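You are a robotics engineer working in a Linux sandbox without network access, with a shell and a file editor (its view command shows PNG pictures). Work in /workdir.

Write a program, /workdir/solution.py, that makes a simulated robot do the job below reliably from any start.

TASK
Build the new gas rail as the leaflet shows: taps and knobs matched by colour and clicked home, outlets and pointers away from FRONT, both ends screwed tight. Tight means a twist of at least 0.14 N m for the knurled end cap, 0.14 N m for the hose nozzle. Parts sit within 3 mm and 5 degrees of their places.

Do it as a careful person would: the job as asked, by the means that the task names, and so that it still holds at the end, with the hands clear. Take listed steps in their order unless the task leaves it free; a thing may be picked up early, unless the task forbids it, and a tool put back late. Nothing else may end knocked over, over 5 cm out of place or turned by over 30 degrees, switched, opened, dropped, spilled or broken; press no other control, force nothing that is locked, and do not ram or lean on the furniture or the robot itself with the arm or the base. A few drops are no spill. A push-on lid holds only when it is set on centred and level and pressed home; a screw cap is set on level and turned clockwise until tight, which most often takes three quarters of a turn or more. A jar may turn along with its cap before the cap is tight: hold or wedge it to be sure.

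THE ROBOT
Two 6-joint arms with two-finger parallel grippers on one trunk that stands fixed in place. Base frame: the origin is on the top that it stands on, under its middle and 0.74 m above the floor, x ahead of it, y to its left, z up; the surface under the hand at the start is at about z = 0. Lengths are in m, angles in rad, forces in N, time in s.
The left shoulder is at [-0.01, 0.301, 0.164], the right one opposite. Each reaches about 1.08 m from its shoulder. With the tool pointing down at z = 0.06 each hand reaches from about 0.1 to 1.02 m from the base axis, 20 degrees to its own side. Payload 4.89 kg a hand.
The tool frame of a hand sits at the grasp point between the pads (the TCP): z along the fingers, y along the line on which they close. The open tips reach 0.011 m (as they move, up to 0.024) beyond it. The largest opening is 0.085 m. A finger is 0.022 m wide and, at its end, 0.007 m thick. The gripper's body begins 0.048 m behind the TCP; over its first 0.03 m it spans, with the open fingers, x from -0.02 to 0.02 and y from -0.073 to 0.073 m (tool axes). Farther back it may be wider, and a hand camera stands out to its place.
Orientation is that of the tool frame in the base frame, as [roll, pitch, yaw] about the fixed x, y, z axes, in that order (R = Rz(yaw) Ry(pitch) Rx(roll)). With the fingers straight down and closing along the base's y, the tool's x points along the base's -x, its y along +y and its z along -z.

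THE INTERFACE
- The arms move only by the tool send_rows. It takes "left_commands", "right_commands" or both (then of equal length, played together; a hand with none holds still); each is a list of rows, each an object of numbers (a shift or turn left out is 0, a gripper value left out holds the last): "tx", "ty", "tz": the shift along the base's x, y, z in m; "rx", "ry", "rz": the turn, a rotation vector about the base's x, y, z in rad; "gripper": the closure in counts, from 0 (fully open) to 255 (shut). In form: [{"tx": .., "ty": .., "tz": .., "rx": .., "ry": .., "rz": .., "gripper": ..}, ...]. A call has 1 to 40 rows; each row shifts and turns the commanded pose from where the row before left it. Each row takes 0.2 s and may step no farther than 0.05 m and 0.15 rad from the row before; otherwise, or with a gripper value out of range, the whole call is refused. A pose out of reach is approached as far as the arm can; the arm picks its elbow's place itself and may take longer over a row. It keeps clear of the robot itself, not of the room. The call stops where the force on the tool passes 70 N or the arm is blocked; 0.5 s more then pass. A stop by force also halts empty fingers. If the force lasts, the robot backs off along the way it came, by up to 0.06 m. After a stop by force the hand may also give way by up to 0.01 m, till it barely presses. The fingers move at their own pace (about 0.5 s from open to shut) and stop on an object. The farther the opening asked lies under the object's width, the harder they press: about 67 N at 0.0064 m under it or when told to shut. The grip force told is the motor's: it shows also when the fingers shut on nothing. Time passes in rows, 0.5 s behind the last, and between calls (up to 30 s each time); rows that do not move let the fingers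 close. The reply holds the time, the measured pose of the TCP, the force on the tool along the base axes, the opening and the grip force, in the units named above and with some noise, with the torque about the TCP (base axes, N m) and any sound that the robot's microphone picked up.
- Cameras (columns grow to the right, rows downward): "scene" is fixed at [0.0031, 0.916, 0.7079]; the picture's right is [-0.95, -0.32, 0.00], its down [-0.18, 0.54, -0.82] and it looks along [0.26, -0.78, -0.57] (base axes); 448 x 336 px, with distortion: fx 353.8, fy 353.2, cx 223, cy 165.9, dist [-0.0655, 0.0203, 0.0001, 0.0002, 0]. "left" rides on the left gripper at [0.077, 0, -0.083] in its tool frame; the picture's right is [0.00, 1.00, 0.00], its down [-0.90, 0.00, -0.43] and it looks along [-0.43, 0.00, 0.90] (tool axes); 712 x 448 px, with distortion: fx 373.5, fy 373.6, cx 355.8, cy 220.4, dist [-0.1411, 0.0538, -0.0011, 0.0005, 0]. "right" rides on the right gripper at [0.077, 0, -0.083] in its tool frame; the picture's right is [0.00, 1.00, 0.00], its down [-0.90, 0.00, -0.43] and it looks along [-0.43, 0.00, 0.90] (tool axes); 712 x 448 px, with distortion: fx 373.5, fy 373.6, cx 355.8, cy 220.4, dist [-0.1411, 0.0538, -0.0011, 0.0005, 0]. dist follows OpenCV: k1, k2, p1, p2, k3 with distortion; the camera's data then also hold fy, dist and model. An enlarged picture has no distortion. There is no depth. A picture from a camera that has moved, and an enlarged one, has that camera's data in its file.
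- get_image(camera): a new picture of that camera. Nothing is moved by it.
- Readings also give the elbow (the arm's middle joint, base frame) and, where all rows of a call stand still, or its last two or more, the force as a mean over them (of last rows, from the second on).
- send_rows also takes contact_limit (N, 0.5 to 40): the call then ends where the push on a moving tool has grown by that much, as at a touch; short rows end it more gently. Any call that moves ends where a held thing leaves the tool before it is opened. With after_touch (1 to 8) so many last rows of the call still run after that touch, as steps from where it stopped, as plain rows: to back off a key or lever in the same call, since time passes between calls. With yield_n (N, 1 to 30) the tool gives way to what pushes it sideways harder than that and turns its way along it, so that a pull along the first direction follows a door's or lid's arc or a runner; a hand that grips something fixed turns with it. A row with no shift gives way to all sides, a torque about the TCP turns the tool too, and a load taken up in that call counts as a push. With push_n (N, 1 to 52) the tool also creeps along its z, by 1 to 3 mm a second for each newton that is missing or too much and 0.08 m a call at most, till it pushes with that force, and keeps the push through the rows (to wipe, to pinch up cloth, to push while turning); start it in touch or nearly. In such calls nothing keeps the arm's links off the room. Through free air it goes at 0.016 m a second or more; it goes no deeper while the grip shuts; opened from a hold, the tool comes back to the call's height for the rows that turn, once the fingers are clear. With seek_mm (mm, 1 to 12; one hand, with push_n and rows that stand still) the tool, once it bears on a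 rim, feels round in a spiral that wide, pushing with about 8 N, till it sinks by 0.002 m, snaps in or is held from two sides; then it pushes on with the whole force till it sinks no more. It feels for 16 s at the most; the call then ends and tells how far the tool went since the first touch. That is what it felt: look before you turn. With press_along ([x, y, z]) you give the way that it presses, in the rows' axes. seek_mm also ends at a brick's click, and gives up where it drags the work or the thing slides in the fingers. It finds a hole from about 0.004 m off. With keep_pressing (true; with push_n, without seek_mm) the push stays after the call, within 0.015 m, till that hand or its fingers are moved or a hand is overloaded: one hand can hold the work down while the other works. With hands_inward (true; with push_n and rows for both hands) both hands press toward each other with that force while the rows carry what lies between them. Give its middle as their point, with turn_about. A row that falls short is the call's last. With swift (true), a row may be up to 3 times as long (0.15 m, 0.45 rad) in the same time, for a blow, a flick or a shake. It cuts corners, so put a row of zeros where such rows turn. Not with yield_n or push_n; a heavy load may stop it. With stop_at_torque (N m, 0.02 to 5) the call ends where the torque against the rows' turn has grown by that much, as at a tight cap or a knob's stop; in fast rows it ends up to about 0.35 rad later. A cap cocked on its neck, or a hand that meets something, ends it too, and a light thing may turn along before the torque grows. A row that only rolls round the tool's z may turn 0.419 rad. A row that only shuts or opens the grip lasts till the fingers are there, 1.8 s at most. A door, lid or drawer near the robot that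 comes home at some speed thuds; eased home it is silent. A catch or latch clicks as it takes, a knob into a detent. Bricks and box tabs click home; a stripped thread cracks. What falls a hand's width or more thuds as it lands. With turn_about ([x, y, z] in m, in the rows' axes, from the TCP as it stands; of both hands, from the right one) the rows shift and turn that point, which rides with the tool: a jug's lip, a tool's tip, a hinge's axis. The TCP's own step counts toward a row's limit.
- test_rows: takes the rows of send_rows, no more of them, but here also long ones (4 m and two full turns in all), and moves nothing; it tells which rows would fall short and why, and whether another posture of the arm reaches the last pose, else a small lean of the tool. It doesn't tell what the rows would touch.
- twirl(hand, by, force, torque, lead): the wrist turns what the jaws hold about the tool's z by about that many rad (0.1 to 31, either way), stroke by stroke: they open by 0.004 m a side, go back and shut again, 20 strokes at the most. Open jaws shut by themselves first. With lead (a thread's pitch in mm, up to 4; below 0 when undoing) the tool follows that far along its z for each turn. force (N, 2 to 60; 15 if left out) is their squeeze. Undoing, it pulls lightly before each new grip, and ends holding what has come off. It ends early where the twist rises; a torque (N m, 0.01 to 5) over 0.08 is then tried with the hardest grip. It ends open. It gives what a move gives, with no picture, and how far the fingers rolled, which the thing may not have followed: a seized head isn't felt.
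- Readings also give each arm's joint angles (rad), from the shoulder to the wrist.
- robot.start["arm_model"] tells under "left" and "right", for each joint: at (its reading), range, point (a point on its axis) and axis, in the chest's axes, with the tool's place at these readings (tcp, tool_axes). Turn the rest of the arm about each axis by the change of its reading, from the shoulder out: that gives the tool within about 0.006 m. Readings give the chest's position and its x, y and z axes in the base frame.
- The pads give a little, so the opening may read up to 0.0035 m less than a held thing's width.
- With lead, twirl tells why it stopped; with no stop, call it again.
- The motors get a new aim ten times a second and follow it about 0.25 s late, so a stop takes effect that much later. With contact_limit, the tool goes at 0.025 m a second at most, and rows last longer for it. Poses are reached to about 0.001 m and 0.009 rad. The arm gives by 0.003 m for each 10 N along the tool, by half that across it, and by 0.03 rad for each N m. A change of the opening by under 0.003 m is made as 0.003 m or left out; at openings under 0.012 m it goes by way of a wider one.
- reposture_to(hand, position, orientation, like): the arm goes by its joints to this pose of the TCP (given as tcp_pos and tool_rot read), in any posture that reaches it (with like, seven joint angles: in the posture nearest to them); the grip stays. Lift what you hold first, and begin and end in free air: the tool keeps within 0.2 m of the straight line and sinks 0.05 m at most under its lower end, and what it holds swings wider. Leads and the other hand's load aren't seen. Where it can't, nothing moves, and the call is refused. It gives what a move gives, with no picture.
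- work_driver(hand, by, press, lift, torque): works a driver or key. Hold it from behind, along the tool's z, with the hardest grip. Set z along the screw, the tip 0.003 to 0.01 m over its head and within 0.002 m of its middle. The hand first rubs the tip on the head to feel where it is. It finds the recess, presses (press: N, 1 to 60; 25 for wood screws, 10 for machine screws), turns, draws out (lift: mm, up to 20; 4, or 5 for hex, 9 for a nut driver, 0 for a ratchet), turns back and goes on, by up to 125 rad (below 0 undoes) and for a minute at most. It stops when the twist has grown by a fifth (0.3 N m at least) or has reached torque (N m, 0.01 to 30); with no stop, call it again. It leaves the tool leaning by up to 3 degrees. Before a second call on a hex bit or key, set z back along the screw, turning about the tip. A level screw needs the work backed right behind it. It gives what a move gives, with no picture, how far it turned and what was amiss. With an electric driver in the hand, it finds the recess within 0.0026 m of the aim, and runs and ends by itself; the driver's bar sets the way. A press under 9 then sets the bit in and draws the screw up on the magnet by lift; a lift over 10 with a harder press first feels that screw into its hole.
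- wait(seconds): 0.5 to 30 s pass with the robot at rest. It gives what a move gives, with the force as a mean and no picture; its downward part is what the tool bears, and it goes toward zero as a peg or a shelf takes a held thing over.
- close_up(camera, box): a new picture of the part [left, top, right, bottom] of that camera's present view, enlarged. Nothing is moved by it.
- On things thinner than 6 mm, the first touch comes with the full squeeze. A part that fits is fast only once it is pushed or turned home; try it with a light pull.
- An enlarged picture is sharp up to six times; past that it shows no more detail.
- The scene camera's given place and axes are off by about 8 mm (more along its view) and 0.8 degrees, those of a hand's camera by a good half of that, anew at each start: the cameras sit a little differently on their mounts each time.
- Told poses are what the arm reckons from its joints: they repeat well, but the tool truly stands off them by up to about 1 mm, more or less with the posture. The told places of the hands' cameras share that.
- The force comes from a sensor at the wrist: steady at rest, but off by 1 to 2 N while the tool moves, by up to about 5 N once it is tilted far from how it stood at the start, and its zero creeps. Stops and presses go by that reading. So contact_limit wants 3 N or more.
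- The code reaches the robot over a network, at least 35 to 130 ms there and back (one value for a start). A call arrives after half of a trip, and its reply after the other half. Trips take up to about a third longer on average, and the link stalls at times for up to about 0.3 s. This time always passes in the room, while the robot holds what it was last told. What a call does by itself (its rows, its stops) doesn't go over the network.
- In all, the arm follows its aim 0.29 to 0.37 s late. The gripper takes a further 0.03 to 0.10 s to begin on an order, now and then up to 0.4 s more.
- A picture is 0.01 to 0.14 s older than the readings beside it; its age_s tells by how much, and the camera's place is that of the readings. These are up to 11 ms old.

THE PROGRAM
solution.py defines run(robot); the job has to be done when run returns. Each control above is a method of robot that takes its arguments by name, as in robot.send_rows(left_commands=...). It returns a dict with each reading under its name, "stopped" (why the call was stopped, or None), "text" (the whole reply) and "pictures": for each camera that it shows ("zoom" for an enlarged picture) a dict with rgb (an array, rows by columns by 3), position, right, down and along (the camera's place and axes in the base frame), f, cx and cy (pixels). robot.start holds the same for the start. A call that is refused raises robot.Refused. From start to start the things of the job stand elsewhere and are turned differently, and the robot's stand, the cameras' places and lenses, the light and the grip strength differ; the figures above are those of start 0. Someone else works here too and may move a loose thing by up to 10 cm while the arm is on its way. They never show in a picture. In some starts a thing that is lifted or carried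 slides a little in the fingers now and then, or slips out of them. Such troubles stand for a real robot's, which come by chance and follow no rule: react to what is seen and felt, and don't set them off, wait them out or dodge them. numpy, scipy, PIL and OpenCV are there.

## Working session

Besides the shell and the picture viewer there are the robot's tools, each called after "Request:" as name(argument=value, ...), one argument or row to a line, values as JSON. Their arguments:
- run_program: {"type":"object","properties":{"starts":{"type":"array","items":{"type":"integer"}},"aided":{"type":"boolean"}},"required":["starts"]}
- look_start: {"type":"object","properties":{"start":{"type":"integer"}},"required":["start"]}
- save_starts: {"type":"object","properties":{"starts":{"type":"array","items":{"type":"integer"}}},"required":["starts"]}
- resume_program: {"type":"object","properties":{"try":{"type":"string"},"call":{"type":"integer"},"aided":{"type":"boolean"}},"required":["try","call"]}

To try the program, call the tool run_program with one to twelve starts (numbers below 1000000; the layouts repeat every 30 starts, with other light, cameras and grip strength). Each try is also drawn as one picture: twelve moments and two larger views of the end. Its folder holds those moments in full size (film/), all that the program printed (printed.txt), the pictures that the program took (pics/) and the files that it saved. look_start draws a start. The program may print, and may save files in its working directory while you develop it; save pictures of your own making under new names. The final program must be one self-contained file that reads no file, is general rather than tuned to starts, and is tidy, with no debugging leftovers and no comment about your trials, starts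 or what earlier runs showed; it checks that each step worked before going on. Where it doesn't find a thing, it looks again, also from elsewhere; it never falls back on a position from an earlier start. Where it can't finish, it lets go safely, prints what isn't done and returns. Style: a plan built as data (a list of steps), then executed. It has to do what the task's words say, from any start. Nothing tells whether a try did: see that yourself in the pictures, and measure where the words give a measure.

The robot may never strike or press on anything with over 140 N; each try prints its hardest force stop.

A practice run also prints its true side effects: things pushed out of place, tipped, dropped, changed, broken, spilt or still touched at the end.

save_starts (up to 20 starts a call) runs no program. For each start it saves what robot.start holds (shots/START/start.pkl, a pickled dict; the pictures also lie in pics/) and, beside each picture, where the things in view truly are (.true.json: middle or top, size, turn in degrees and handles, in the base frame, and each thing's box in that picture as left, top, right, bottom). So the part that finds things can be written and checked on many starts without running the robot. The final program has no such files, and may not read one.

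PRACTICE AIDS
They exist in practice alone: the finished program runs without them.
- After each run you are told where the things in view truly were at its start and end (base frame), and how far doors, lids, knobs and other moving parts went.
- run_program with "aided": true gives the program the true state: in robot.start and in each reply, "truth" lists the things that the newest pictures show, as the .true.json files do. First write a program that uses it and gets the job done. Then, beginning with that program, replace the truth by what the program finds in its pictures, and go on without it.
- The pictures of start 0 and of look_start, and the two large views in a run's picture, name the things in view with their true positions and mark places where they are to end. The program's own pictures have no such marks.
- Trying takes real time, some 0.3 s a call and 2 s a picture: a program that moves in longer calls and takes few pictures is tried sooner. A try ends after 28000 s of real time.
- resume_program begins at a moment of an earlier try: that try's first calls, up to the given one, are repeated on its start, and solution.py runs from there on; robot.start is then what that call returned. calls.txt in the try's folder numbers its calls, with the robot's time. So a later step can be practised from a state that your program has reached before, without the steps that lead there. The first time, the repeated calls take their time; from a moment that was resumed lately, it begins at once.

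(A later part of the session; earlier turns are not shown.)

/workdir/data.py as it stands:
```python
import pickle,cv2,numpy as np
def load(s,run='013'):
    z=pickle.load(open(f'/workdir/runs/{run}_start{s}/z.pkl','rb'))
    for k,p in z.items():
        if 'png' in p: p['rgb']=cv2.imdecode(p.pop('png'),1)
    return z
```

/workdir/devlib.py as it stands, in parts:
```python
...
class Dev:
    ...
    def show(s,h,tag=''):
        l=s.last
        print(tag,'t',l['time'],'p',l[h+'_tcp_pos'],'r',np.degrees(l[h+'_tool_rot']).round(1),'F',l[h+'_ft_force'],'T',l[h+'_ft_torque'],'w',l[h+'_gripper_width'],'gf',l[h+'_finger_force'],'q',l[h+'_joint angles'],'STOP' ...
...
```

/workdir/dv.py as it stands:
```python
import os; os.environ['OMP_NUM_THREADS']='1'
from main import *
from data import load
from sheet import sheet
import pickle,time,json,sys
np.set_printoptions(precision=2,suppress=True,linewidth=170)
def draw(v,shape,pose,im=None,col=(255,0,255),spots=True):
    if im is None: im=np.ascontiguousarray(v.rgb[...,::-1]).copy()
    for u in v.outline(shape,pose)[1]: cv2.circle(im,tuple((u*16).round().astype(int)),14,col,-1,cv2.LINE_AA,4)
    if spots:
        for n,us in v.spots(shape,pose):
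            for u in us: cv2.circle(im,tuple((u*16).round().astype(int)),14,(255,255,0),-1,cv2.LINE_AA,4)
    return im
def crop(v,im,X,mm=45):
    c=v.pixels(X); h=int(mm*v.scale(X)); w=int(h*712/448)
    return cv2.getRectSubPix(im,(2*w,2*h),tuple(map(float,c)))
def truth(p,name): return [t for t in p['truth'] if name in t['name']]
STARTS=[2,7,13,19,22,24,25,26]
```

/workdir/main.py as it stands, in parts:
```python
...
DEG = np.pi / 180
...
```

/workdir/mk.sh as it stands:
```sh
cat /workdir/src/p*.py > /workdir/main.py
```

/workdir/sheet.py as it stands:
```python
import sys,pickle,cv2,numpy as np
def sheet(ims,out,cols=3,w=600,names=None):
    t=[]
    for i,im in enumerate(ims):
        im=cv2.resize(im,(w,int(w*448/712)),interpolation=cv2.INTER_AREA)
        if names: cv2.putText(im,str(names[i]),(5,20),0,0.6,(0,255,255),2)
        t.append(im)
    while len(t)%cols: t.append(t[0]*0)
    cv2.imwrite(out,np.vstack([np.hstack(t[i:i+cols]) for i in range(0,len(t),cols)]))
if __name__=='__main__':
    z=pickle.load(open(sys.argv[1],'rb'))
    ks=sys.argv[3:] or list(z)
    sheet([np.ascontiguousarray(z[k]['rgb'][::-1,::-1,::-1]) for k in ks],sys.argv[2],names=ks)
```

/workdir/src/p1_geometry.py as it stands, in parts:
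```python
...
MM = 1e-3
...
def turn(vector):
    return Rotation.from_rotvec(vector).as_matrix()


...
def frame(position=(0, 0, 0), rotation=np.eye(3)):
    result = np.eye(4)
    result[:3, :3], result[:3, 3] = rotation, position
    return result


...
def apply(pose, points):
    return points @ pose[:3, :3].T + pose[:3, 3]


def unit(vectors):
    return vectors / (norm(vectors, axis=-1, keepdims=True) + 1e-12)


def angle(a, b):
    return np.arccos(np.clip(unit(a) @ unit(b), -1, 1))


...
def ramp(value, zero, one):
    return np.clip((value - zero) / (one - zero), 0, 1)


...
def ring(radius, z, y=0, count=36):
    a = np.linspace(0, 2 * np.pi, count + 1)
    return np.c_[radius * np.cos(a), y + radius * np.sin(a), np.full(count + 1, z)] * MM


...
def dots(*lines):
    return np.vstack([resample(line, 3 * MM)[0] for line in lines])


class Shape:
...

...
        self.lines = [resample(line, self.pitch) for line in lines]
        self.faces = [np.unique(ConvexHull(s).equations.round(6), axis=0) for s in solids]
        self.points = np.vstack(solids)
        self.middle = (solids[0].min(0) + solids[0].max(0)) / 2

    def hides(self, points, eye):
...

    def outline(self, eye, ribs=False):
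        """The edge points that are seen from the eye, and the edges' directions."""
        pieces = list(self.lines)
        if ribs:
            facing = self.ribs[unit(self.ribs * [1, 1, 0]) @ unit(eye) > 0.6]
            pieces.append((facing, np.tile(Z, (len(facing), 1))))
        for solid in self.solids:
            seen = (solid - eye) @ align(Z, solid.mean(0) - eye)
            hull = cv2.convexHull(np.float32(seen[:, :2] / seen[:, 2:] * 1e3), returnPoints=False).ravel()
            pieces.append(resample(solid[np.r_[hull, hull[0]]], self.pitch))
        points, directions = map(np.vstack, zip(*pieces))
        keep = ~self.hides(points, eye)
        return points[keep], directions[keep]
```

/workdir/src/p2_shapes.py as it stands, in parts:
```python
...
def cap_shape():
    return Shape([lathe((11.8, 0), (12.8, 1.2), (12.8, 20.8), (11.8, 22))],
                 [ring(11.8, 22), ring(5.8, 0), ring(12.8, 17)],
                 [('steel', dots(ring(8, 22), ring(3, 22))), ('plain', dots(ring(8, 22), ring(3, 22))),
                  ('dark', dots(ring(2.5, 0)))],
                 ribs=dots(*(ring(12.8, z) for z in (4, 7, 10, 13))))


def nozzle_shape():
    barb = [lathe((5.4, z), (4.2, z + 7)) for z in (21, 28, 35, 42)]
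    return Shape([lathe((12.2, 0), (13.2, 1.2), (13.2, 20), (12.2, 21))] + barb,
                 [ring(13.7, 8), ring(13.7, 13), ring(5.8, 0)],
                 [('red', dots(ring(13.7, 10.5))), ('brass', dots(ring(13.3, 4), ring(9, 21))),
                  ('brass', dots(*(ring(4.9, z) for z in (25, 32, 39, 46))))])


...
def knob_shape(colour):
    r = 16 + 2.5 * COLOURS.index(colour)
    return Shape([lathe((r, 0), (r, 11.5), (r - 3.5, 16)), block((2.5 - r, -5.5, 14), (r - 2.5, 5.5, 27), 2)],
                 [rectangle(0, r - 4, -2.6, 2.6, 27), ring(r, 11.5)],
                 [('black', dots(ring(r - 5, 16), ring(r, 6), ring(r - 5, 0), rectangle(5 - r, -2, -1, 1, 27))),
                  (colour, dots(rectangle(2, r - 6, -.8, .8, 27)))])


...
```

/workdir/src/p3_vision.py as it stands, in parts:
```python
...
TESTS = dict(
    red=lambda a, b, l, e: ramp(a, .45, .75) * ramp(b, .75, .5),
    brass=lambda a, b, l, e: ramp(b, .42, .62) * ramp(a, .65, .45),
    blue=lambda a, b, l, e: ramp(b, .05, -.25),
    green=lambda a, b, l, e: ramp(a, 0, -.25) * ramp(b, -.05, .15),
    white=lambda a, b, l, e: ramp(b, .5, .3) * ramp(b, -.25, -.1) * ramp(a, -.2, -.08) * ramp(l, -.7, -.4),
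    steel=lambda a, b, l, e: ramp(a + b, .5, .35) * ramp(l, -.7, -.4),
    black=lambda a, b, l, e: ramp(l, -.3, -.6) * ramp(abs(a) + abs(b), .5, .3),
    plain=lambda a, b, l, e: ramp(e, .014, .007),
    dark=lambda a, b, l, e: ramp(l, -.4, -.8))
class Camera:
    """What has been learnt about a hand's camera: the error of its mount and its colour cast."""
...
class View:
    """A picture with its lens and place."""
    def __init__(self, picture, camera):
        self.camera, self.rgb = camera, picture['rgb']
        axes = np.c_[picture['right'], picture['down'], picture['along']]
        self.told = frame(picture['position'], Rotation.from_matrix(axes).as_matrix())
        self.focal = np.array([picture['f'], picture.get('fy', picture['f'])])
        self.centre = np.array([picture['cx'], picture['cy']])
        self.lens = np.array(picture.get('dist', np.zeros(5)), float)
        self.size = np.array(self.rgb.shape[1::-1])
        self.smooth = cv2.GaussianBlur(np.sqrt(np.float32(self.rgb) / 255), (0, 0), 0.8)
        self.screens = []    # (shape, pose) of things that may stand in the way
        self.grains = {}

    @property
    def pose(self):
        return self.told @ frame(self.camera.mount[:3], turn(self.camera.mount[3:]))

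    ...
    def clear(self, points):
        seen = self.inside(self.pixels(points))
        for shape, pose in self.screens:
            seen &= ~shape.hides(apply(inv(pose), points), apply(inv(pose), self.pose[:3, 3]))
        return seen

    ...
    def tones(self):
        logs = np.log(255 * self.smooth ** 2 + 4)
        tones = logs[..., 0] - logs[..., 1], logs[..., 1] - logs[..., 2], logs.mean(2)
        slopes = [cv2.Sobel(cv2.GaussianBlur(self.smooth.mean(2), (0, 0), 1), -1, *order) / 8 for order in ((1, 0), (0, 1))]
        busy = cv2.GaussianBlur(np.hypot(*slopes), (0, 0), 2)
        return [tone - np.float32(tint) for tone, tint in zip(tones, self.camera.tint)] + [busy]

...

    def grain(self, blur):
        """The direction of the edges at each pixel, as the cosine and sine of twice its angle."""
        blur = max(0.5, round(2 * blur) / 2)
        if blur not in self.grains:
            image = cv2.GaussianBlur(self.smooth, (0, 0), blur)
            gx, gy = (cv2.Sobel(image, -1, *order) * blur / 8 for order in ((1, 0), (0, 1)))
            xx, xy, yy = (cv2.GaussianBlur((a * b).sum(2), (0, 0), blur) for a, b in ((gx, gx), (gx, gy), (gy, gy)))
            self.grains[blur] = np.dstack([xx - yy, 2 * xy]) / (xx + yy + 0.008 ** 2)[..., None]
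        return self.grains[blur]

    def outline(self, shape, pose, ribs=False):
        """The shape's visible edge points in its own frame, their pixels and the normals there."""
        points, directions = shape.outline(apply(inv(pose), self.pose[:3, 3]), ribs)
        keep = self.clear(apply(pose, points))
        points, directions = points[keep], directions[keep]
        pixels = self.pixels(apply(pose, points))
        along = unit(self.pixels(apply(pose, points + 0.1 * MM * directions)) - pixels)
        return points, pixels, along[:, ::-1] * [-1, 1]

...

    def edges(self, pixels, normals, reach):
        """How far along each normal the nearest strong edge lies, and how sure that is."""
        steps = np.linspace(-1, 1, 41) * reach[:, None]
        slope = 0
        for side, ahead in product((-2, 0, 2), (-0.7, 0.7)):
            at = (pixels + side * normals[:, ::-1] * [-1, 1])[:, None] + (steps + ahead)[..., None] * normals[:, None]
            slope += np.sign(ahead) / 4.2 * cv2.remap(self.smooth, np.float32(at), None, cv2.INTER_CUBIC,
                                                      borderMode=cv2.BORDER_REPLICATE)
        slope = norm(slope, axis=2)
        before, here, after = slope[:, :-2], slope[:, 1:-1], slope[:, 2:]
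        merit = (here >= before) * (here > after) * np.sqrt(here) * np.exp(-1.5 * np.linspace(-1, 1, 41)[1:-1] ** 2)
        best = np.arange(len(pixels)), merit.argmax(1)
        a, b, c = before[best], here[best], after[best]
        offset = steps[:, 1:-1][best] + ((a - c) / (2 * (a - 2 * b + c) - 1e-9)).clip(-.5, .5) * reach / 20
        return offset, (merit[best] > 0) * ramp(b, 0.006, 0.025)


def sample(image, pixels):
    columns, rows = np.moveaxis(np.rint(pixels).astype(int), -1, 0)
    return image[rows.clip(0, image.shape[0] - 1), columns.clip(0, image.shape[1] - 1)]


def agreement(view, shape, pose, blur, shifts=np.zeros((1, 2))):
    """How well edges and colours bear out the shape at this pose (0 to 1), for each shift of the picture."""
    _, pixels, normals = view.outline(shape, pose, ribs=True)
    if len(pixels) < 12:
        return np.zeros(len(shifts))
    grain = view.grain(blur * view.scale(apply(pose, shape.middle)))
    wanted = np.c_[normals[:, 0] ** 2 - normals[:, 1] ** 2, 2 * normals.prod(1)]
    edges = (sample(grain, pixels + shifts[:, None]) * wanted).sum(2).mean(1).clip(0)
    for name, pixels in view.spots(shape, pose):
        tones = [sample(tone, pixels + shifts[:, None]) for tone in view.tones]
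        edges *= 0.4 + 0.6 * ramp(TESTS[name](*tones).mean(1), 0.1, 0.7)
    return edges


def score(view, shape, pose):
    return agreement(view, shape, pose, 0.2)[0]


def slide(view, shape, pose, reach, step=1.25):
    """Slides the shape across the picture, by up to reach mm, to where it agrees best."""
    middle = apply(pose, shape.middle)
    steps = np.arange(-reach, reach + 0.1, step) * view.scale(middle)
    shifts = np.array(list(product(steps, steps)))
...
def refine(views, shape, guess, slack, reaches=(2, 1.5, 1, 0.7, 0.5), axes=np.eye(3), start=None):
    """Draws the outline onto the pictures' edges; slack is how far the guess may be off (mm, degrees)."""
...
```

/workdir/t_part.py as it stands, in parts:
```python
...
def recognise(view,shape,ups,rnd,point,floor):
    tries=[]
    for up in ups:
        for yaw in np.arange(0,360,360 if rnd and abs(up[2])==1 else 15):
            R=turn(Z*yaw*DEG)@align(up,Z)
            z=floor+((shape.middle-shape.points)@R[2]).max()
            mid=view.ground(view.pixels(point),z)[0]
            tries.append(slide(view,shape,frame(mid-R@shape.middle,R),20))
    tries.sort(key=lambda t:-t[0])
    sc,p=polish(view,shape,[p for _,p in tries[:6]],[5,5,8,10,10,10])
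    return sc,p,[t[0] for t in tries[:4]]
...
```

View /workdir/v/a.png

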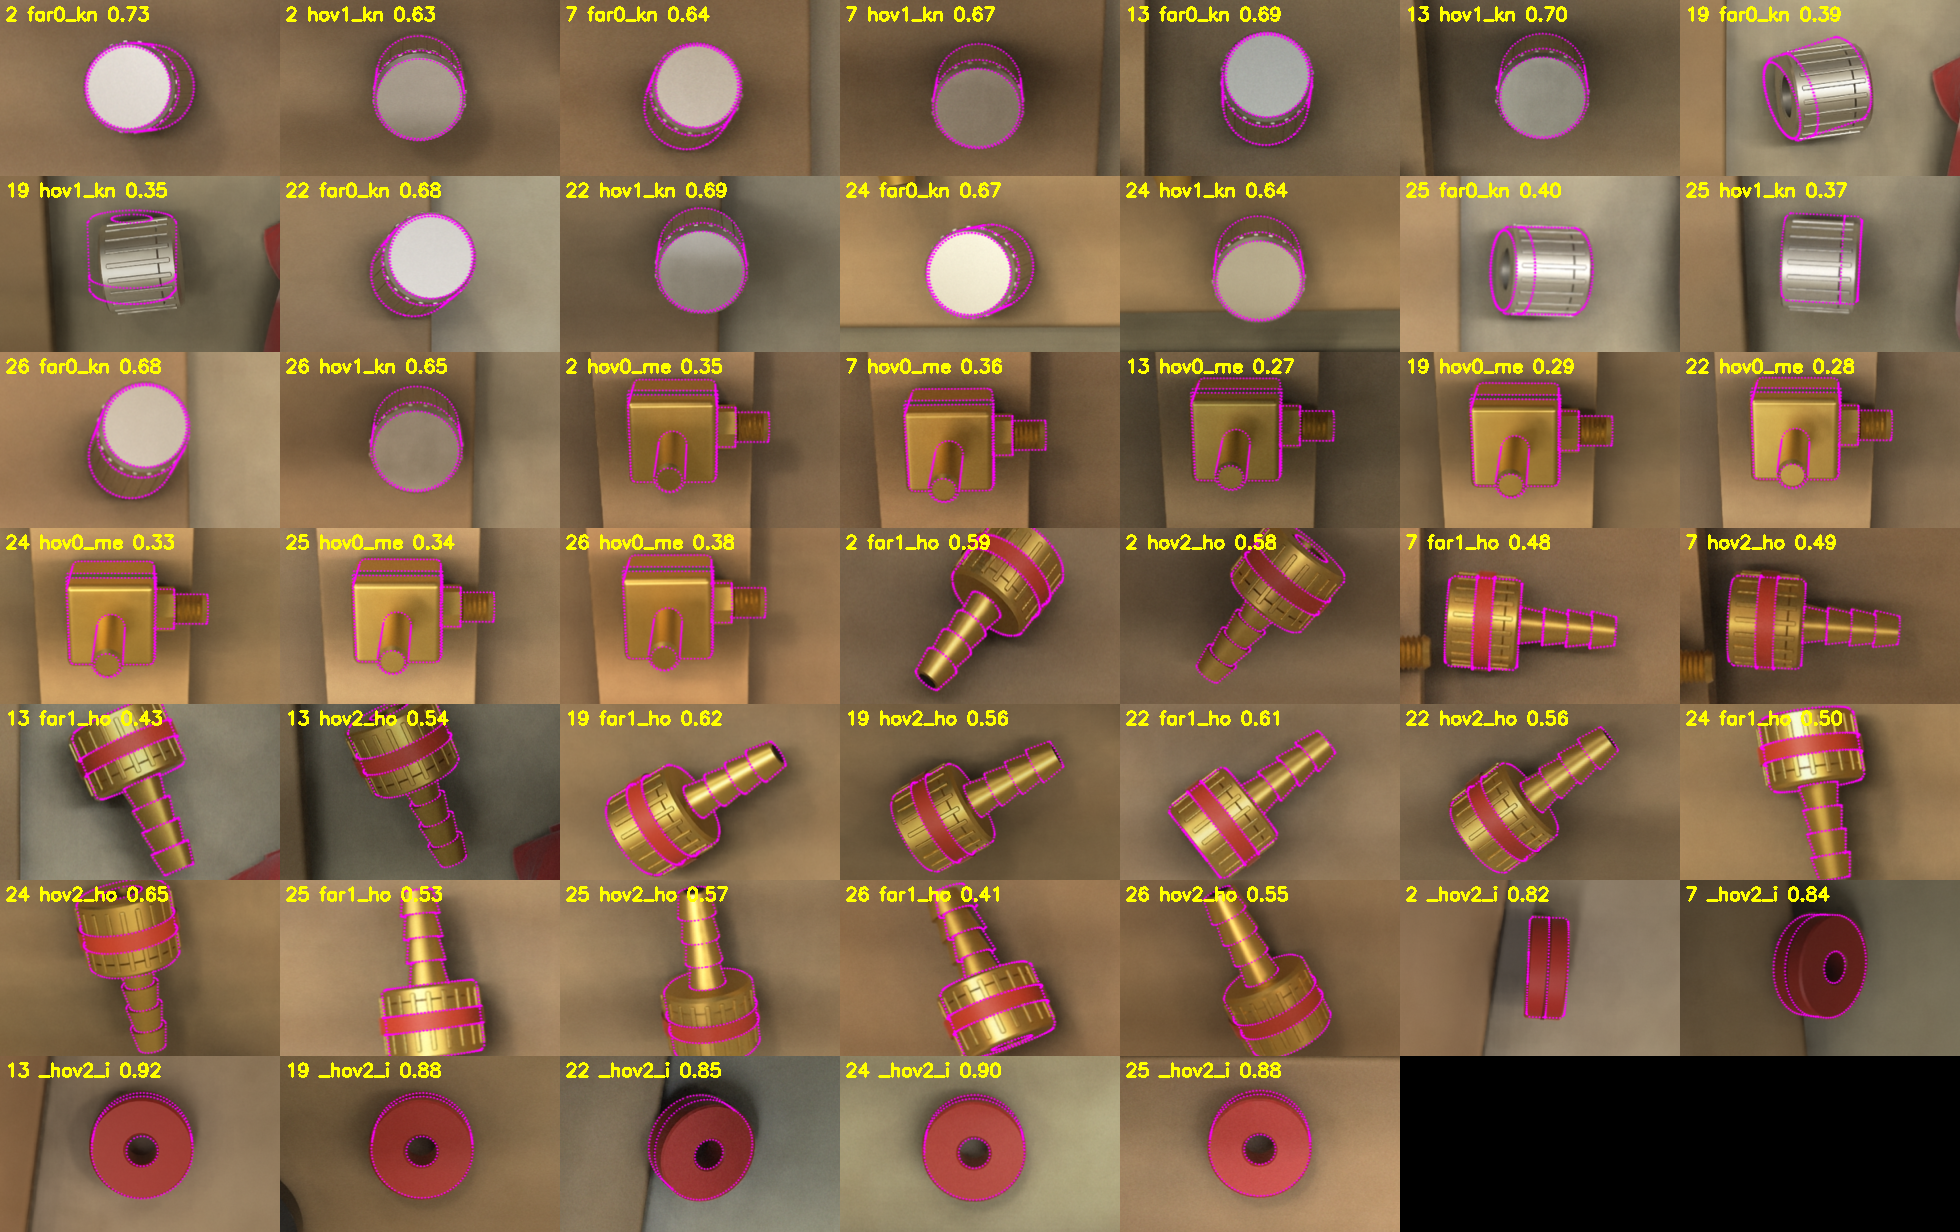

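```bash
cd /workdir && python3 - <<'E'
s=open('src/p1_geometry.py').read()
s=s.replace('''    def __init__(self, solids, lines=(), spots=(), ribs=np.zeros((0, 3)), pitch=1.0):
        self.solids, self.spots, self.ribs, self.pitch = solids, spots, ribs, pitch * MM
''','''    def __init__(self, solids, lines=(), spots=(), pitch=1.0):
        self.solids, self.spots, self.pitch = solids, spots, pitch * MM
''')
s=s.replace("def outline(self, eye, ribs=False):","def outline(self, eye):").replace('''        if ribs:
            facing = self.ribs[unit(self.ribs * [1, 1, 0]) @ unit(eye) > 0.6]
            pieces.append((facing, np.tile(Z, (len(facing), 1))))
''','')
open('src/p1_geometry.py','w').write(s)
s=open('src/p2_shapes.py').read()
s=s.replace('''('dark', dots(ring(2.5, 0)))],
                 ribs=dots(*(ring(12.8, z) for z in (4, 7, 10, 13))))''','''('dark', dots(ring(2.5, 0))), ('ribbed', dots(*(ring(12.8, z) for z in (4, 7, 10, 13))))])''')
s=s.replace("dots(ring(r - 5, 16), ring(r, 6), ring(r - 5, 0)","dots(ring(r - 5, 16), ring(r - 2, 14), ring(r - 5, 0)")
open('src/p2_shapes.py','w').write(s)
s=open('src/p3_vision.py').read()
s=s.replace("def outline(self, shape, pose, ribs=False):","def outline(self, shape, pose):").replace("self.pose[:3, 3]), ribs)","self.pose[:3, 3]))")
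s=s.replace("black=lambda a, b, l, e: ramp(l, -.3, -.6) * ramp(abs(a) + abs(b), .5, .3)","black=lambda a, b, l, e: ramp(l, -.3, -.6) * ramp(abs(a) + abs(b), .55, .35)")
s=s.replace("ramp(l, -.7, -.4),\n    black","ramp(l, -.9, -.6),\n    black")
a=s.index("    def grain("); b=s.index("    def outline(")
s=s[:a]+'''    def grain(self, blur, spread=0):
        """The direction of the edges at each pixel, as the cosine and sine of twice its angle."""
        key = max(0.5, round(2 * blur) / 2), max(0.7, round(spread))
        if key not in self.grains:
            image = cv2.GaussianBlur(self.smooth, (0, 0), key[0])
            gx, gy = (cv2.Sobel(image, -1, *order) * (key[0] + 1) / 8 for order in ((1, 0), (0, 1)))
            xx, xy, yy = (cv2.GaussianBlur((a * b).sum(2), (0, 0), key[1]) for a, b in ((gx, gx), (gx, gy), (gy, gy)))
            self.grains[key] = np.dstack([xx - yy, 2 * xy]) / (xx + yy + 0.015 ** 2)[..., None]
        return self.grains[key]

    def normals(self, points, directions):
        return unit(self.pixels(points + 0.1 * MM * directions) - self.pixels(points))[:, ::-1] * [-1, 1]

'''+s[b:]
a=s.index("        pixels = self.pixels(apply(pose, points))\n        along"); b=s.index("    def edges(")
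s=s[:a]+'''        placed = apply(pose, points)
        return points, self.pixels(placed), self.normals(placed, directions @ pose[:3, :3].T)

    def spots(self, shape, pose):
        """For each of the shape's kinds of surface, the places where it should show."""
        eye = apply(inv(pose), self.pose[:3, 3])
        for name, points in shape.spots:
            seen = ~shape.hides(points, eye) & self.clear(apply(pose, points))
            if name == 'ribbed':
                seen &= unit(points * [1, 1, 0]) @ unit(eye) > 0.75
            if seen.sum() > 1:
                yield name, apply(pose, points[seen])

'''+s[b:]
a=s.index("def agreement("); b=s.index("def score(")
s=s[:a]+'''def agreement(view, shape, pose, blur, shifts=np.zeros((1, 2))):
    """How well edges and surfaces bear out the shape at this pose (0 to 1), for each shift of the picture."""
    def lined_up(grain, pixels, normals):
        wanted = np.c_[normals[:, 0] ** 2 - normals[:, 1] ** 2, 2 * normals.prod(1)]
        return (sample(grain, pixels + shifts[:, None]) * wanted).sum(2).clip(-0.3).mean(1)

    _, pixels, normals = view.outline(shape, pose)
    if len(pixels) < 12:
        return np.zeros(len(shifts))
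    scale = view.scale(apply(pose, shape.middle))
    result = lined_up(view.grain(blur * scale), pixels, normals).clip(0)
    for name, points in view.spots(shape, pose):
        pixels = view.pixels(points)
        if name == 'ribbed':
            share = lined_up(view.grain(0, scale), pixels, view.normals(points, pose[:3, 2]))
        else:
            share = TESTS[name](*(sample(tone, pixels + shifts[:, None]) for tone in view.tones)).mean(1)
        result *= 0.3 + 0.7 * ramp(share, 0.1, 0.6)
    return result


'''+s[b:]
open('src/p3_vision.py','w').write(s)
s=open('dv.py').read().replace("for u in us:","for u in v.pixels(us):"); open('dv.py','w').write(s)
s=open('t_part.py').read().replace('[5,5,8,10,10,10]','[5,5,1.5,3,3,10]'); open('t_part.py','w').write(s)
E
sh mk.sh; python3 t_part.py knurled nozzle | cut -c1-140
```

```text
2 left_far0_knurled end cap  0.75 err [ 0.11  0.17 -0.02] tilt 0.8 0 yaw   [0.8  0.18 0.14 0.13] 0.8
2 left_hov1_knurled end cap  0.65 err [-0.72 -0.13  0.91] tilt 0.4 0 yaw   [0.73 0.18 0.12 0.11] 0.7
7 left_far0_knurled end cap  0.7 err [ 3.44 -1.85  0.03] tilt 2.0 0 yaw   [0.78 0.17 0.11 0.1 ] 0.7
7 left_hov1_knurled end cap  0.69 err [ 2.23 -0.55  0.18] tilt 0.3 0 yaw   [0.81 0.17 0.13 0.12] 0.7
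13 left_far0_knurled end cap  0.73 err [0.72 1.87 0.11] tilt 0.7 0 yaw   [0.76 0.17 0.1  0.1 ] 0.7
13 left_hov1_knurled end cap  0.71 err [-0.86  0.87  0.19] tilt 0.4 0 yaw   [0.74 0.17 0.17 0.12] 0.7
19 left_far0_knurled end cap  0.46 err [ 3.84 -4.49 -0.15] tilt 89.9 87 yaw   [0.49 0.47 0.35 0.35] 0.7
19 left_hov1_knurled end cap  0.34 err [-0.92 -0.39 -2.02] tilt 1.2 87 yaw   [0.43 0.37 0.32 0.32] 0.7
22 left_far0_knurled end cap  0.69 err [1.14 0.76 0.03] tilt 2.5 0 yaw   [0.69 0.17 0.12 0.11] 0.7
22 left_hov1_knurled end cap  0.7 err [-1.34  0.31  0.02] tilt 0.3 0 yaw   [0.77 0.19 0.18 0.16] 0.7
24 left_far0_knurled end cap  0.68 err [1.92 0.74 0.09] tilt 1.9 0 yaw   [0.75 0.19 0.12 0.11] 0.7
24 left_hov1_knurled end cap  0.66 err [ 1.2  -0.71  0.42] tilt 0.5 0 yaw   [0.74 0.17 0.13 0.13] 0.7
25 left_far0_knurled end cap  0.45 err [ 2.78  2.23 -2.08] tilt 0.7 87 yaw   [0.43 0.4  0.37 0.36] 0.7
25 left_hov1_knurled end cap  0.47 err [ 0.4   0.53 -0.58] tilt 91.0 87 yaw   [0.43 0.41 0.39 0.31] 0.7
26 left_far0_knurled end cap  0.7 err [ 0.87 -0.72  0.08] tilt 0.8 0 yaw   [0.75 0.16 0.13 0.11] 0.7
26 left_hov1_knurled end cap  0.67 err [-0.6  -1.1   0.18] tilt 1.1 0 yaw   [0.76 0.17 0.14 0.11] 0.7
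2 left_far1_hose nozzle      0.5 err [-0.94 -0.37 -0.84] tilt 90.6 90 yaw   [0.41 0.4  0.26 0.21] 1.1
2 left_hov2_hose nozzle      0.63 err [-1.03 -0.96 -0.53] tilt 90.6 90 yaw   [0.33 0.3  0.1  0.1 ] 1.1
7 left_far1_hose nozzle      0.57 err [ 2.51 -2.53 -0.95] tilt 90.6 90 yaw   [0.37 0.24 0.23 0.14] 1.1
7 left_hov2_hose nozzle      0.35 err [-1.81 -1.07 -0.92] tilt 89.9 90 yaw   [0.38 0.26 0.24 0.15] 1.1
13 left_far1_hose nozzle      0.36 err [ 0.47 -0.27 -0.61] tilt 89.8 89 yaw   [0.38 0.22 0.12 0.09] 1.1
13 left_hov2_hose nozzle      0.62 err [-0.9   0.5  -0.06] tilt 89.7 89 yaw   [0.36 0.35 0.14 0.12] 1.1
19 left_far1_hose nozzle      0.67 err [ 1.19  1.48 -0.12] tilt 89.0 90 yaw   [0.57 0.33 0.25 0.12] 1.1
19 left_hov2_hose nozzle      0.59 err [ 1.16  1.07 -0.25] tilt 89.5 90 yaw   [0.47 0.23 0.2  0.1 ] 1.1
22 left_far1_hose nozzle      0.66 err [ 0.4   0.23 -0.38] tilt 89.4 90 yaw   [0.32 0.3  0.1  0.1 ] 1.1
22 left_hov2_hose nozzle      0.6 err [-0.55  0.42 -0.05] tilt 89.5 90 yaw   [0.36 0.31 0.18 0.12] 1.1
24 left_far1_hose nozzle      0.54 err [ 1.35  0.05 -0.61] tilt 89.5 90 yaw   [0.36 0.28 0.14 0.11] 1.1
24 left_hov2_hose nozzle      0.66 err [ 1.47 -0.53 -0.26] tilt 90.6 90 yaw   [0.45 0.3  0.15 0.15] 1.1
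25 left_far1_hose nozzle      0.49 err [ 1.31  2.52 -0.71] tilt 89.2 90 yaw   [0.33 0.31 0.09 0.08] 1.1
25 left_hov2_hose nozzle      0.61 err [1.29 1.46 0.12] tilt 89.2 90 yaw   [0.51 0.41 0.22 0.22] 1.0
26 left_far1_hose nozzle      0.52 err [ 0.03 -1.91 -0.87] tilt 89.6 90 yaw   [0.36 0.28 0.15 0.1 ] 1.1
26 left_hov2_hose nozzle      0.6 err [-0.39 -1.09 -0.07] tilt 89.7 90 yaw   [0.46 0.4  0.21 0.18] 1.1
```

View /workdir/v/a.png

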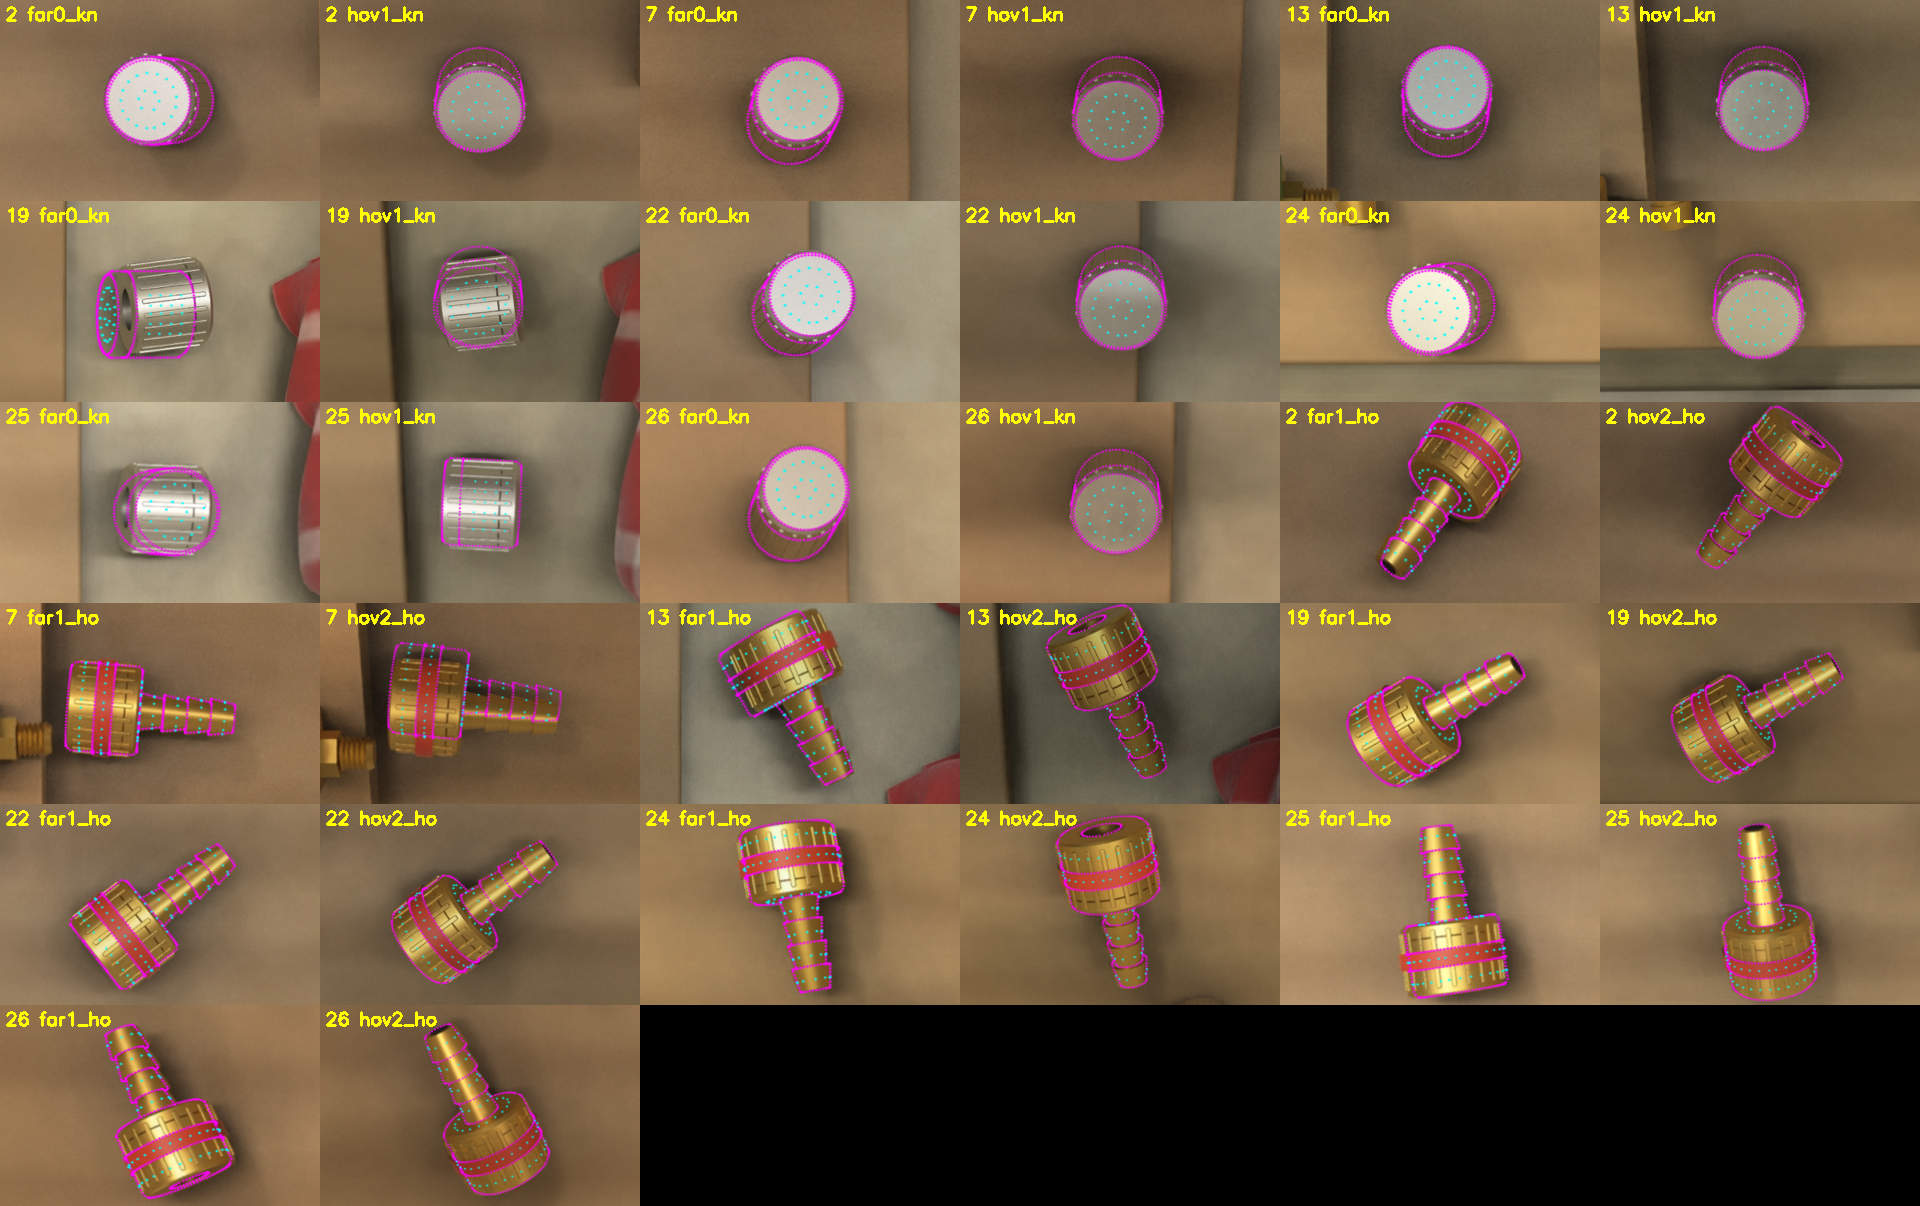

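```bash
cd /workdir && python3 - <<'E'
s=open('src/p3_vision.py').read()
s=s.replace("ramp(e, .014, .007)","ramp(e, .008, .004)")
s=s.replace("self.smooth = cv2.GaussianBlur(np.sqrt(np.float32(self.rgb) / 255), (0, 0), 0.8)","self.roots = cv2.GaussianBlur(np.sqrt(np.float32(self.rgb) / 255), (0, 0), 0.8)\n        self.smooth = self.roots @ np.float32([[.45, 1.2, .7], [.45, -1.2, .7], [.45, 0, -1.4]])    # hue counts more than shade")
s=s.replace("logs = np.log(255 * self.smooth ** 2 + 4)","logs = np.log(255 * self.roots ** 2 + 4)").replace("cv2.GaussianBlur(self.smooth.mean(2), (0, 0), 1)","cv2.GaussianBlur(self.roots.mean(2), (0, 0), 1)")
s=s.replace('''    def edges(''','''    def halo(self, shape, pose):
        """Pixels just outside the shape's silhouette."""
        mask = np.zeros(self.rgb.shape[:2], np.uint8)
        margin = int(np.clip(4 * self.scale(apply(pose, shape.middle)), 8, 60))
        for solid in shape.solids:
            hull = cv2.convexHull(np.int32(self.pixels(apply(pose, solid)).clip(-2000, 2000)))
            cv2.polylines(cv2.fillConvexPoly(mask, hull, 1), [hull], True, 1, margin)
        borders = cv2.findContours(mask, cv2.RETR_EXTERNAL, cv2.CHAIN_APPROX_NONE)[0]
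        return np.vstack(borders)[::margin // 2, 0]

    def edges(''')
s=s.replace('''        result *= 0.3 + 0.7 * ramp(share, 0.1, 0.6)
''','''        result *= 0.3 + 0.7 * ramp(share, 0.1, 0.6)
    if view.open_ground:
        around = [sample(tone, view.halo(shape, pose) + shifts[:, None]) for tone in view.tones]
        result *= (TESTS['plain'](*around) * (1 - TESTS[shape.spots[0][0]](*around) * (shape.spots[0][0] != 'steel'))).mean(1)
''')
s=s.replace("        self.grains = {}\n","        self.grains = {}\n        self.open_ground = True\n")
open('src/p3_vision.py','w').write(s)
s=open('src/p2_shapes.py').read()
s=s.replace("[('red', dots(ring(13.7, 10.5))), ('brass', dots(ring(13.3, 4), ring(9, 21))),","[('brass', dots(ring(13.3, 4), ring(9, 21))), ('red', dots(ring(13.7, 10.5))),")
open('src/p2_shapes.py','w').write(s)
E
sh mk.sh; python3 t_part.py knurled nozzle | cut -c1-140 | grep -v "^\(2\|7\|13\|22\|24\|26\) .*far0_kn"
```

```text
2 left_hov1_knurled end cap  0.62 err [-0.78 -0.17  0.34] tilt 0.5 0 yaw   [0.7  0.13 0.07 0.07] 0.8
7 left_hov1_knurled end cap  0.62 err [ 2.23 -0.55  0.18] tilt 0.3 0 yaw   [0.7  0.16 0.1  0.09] 0.8
13 left_hov1_knurled end cap  0.66 err [-0.9   0.78  0.24] tilt 0.6 0 yaw   [0.73 0.16 0.12 0.09] 0.8
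19 left_far0_knurled end cap  0.21 err [ 4.41 -4.44 -0.26] tilt 89.7 87 yaw   [0.22 0.21 0.2  0.17] 0.8
19 left_hov1_knurled end cap  0.26 err [-5.18  0.61 -0.13] tilt 87.7 87 yaw   [0.3  0.27 0.24 0.17] 0.8
22 left_hov1_knurled end cap  0.65 err [-1.37  0.56  0.35] tilt 0.8 0 yaw   [0.69 0.14 0.13 0.12] 0.8
24 left_hov1_knurled end cap  0.6 err [ 1.23 -0.7   0.42] tilt 0.5 0 yaw   [0.68 0.13 0.1  0.1 ] 0.8
25 left_far0_knurled end cap  0.24 err [ 2.05  0.89 -0.25] tilt 91.9 87 yaw   [0.2  0.17 0.15 0.14] 0.8
25 left_hov1_knurled end cap  0.32 err [ 1.46  0.53 -0.21] tilt 91.1 87 yaw   [0.27 0.26 0.21 0.18] 0.8
26 left_hov1_knurled end cap  0.63 err [-0.59 -1.03  0.27] tilt 0.4 0 yaw   [0.66 0.15 0.11 0.1 ] 0.8
2 left_far1_hose nozzle      0.51 err [-0.93 -0.65 -0.57] tilt 89.9 90 yaw   [0.27 0.26 0.15 0.13] 1.2
2 left_hov2_hose nozzle      0.59 err [-1.2  -0.95 -0.31] tilt 90.2 90 yaw   [0.26 0.25 0.08 0.07] 1.3
7 left_far1_hose nozzle      0.4 err [ 2.28 -2.53 -0.86] tilt 90.6 90 yaw   [0.25 0.15 0.12 0.07] 1.3
7 left_hov2_hose nozzle      0.47 err [ 3.15 -1.58 -0.66] tilt 90.3 90 yaw   [0.31 0.2  0.12 0.07] 1.3
13 left_far1_hose nozzle      0.39 err [-0.48  2.27 -0.91] tilt 90.7 89 yaw   [0.24 0.18 0.07 0.06] 1.3
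13 left_hov2_hose nozzle      0.67 err [-0.98  0.6  -0.15] tilt 89.8 89 yaw   [0.26 0.23 0.09 0.09] 1.3
19 left_far1_hose nozzle      0.5 err [ 1.21  1.49 -0.06] tilt 89.1 90 yaw   [0.4  0.2  0.16 0.08] 1.2
19 left_hov2_hose nozzle      0.57 err [ 1.15  1.06 -0.21] tilt 89.5 90 yaw   [0.47 0.18 0.15 0.09] 1.3
22 left_far1_hose nozzle      0.59 err [ 0.41  0.11 -0.49] tilt 89.9 90 yaw   [0.27 0.24 0.07 0.06] 1.3
22 left_hov2_hose nozzle      0.57 err [-0.71  0.26 -0.23] tilt 89.5 90 yaw   [0.3  0.26 0.12 0.09] 1.3
24 left_far1_hose nozzle      0.42 err [ 1.44 -0.4  -0.47] tilt 89.6 90 yaw   [0.27 0.17 0.09 0.07] 1.2
24 left_hov2_hose nozzle      0.71 err [ 1.53 -0.66 -0.16] tilt 90.5 90 yaw   [0.39 0.21 0.12 0.11] 1.2
25 left_far1_hose nozzle      0.42 err [ 1.6   1.69 -0.64] tilt 90.0 90 yaw   [0.18 0.16 0.06 0.05] 1.3
25 left_hov2_hose nozzle      0.61 err [1.28 1.39 0.17] tilt 89.3 90 yaw   [0.42 0.32 0.15 0.15] 1.3
26 left_far1_hose nozzle      0.41 err [ 0.07 -1.92 -0.81] tilt 89.6 90 yaw   [0.23 0.17 0.09 0.08] 1.3
26 left_hov2_hose nozzle      0.62 err [-0.48 -0.97 -0.03] tilt 89.7 90 yaw   [0.41 0.35 0.13 0.12] 1.3
```

```bash
cd /workdir && cat > t_b.py <<'E'
from dv import *
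cal=pickle.load(open('cal.pkl','rb')); ims=[]
for s,n in [(19,'far0_kn'),(19,'hov1_kn'),(25,'far0_kn'),(25,'hov1_kn')]:
    z=load(s); k=[k for k in z if n in k][0]; cam=Camera(); cam.mount,cam.tint,rail=cal[s,'left']; v=View(z[k],cam)
    C=np.array(truth(z[k],'knurled')[0]['centre']); sh=cap_shape()
    R=turn(Z*(90+truth(z[k],'knurled')[0]['yaw'])*DEG)@turn(Y*90*DEG)
    m,p=slide(v,sh,frame(C-R@sh.middle,R),2.5,.6); p=refine([v],sh,p,[2,2,1,2,2,3]); print(m,score(v,sh,p))
    g=v.grain(.2*v.scale(C)); gi=np.uint8(np.dstack([g[...,0]*127+128,g[...,1]*127+128,np.full(g.shape[:2],128)]))
    for im in [draw(v,sh,p),draw(v,sh,p,gi,spots=False),np.uint8(np.dstack([v.tones[3]]*3).clip(0,.02)*12750)]: ims.append(crop(v,im,C,22))
sheet(ims,'v/a.png',cols=3,w=500)
E
python3 t_b.py
```

```text
0.20714953454112595 0.15401771632806346
0.30390823516677995 0.319995995120126
0.16337757247998141 0.16025283104650487
0.3505973263963751 0.29805719236136397
```

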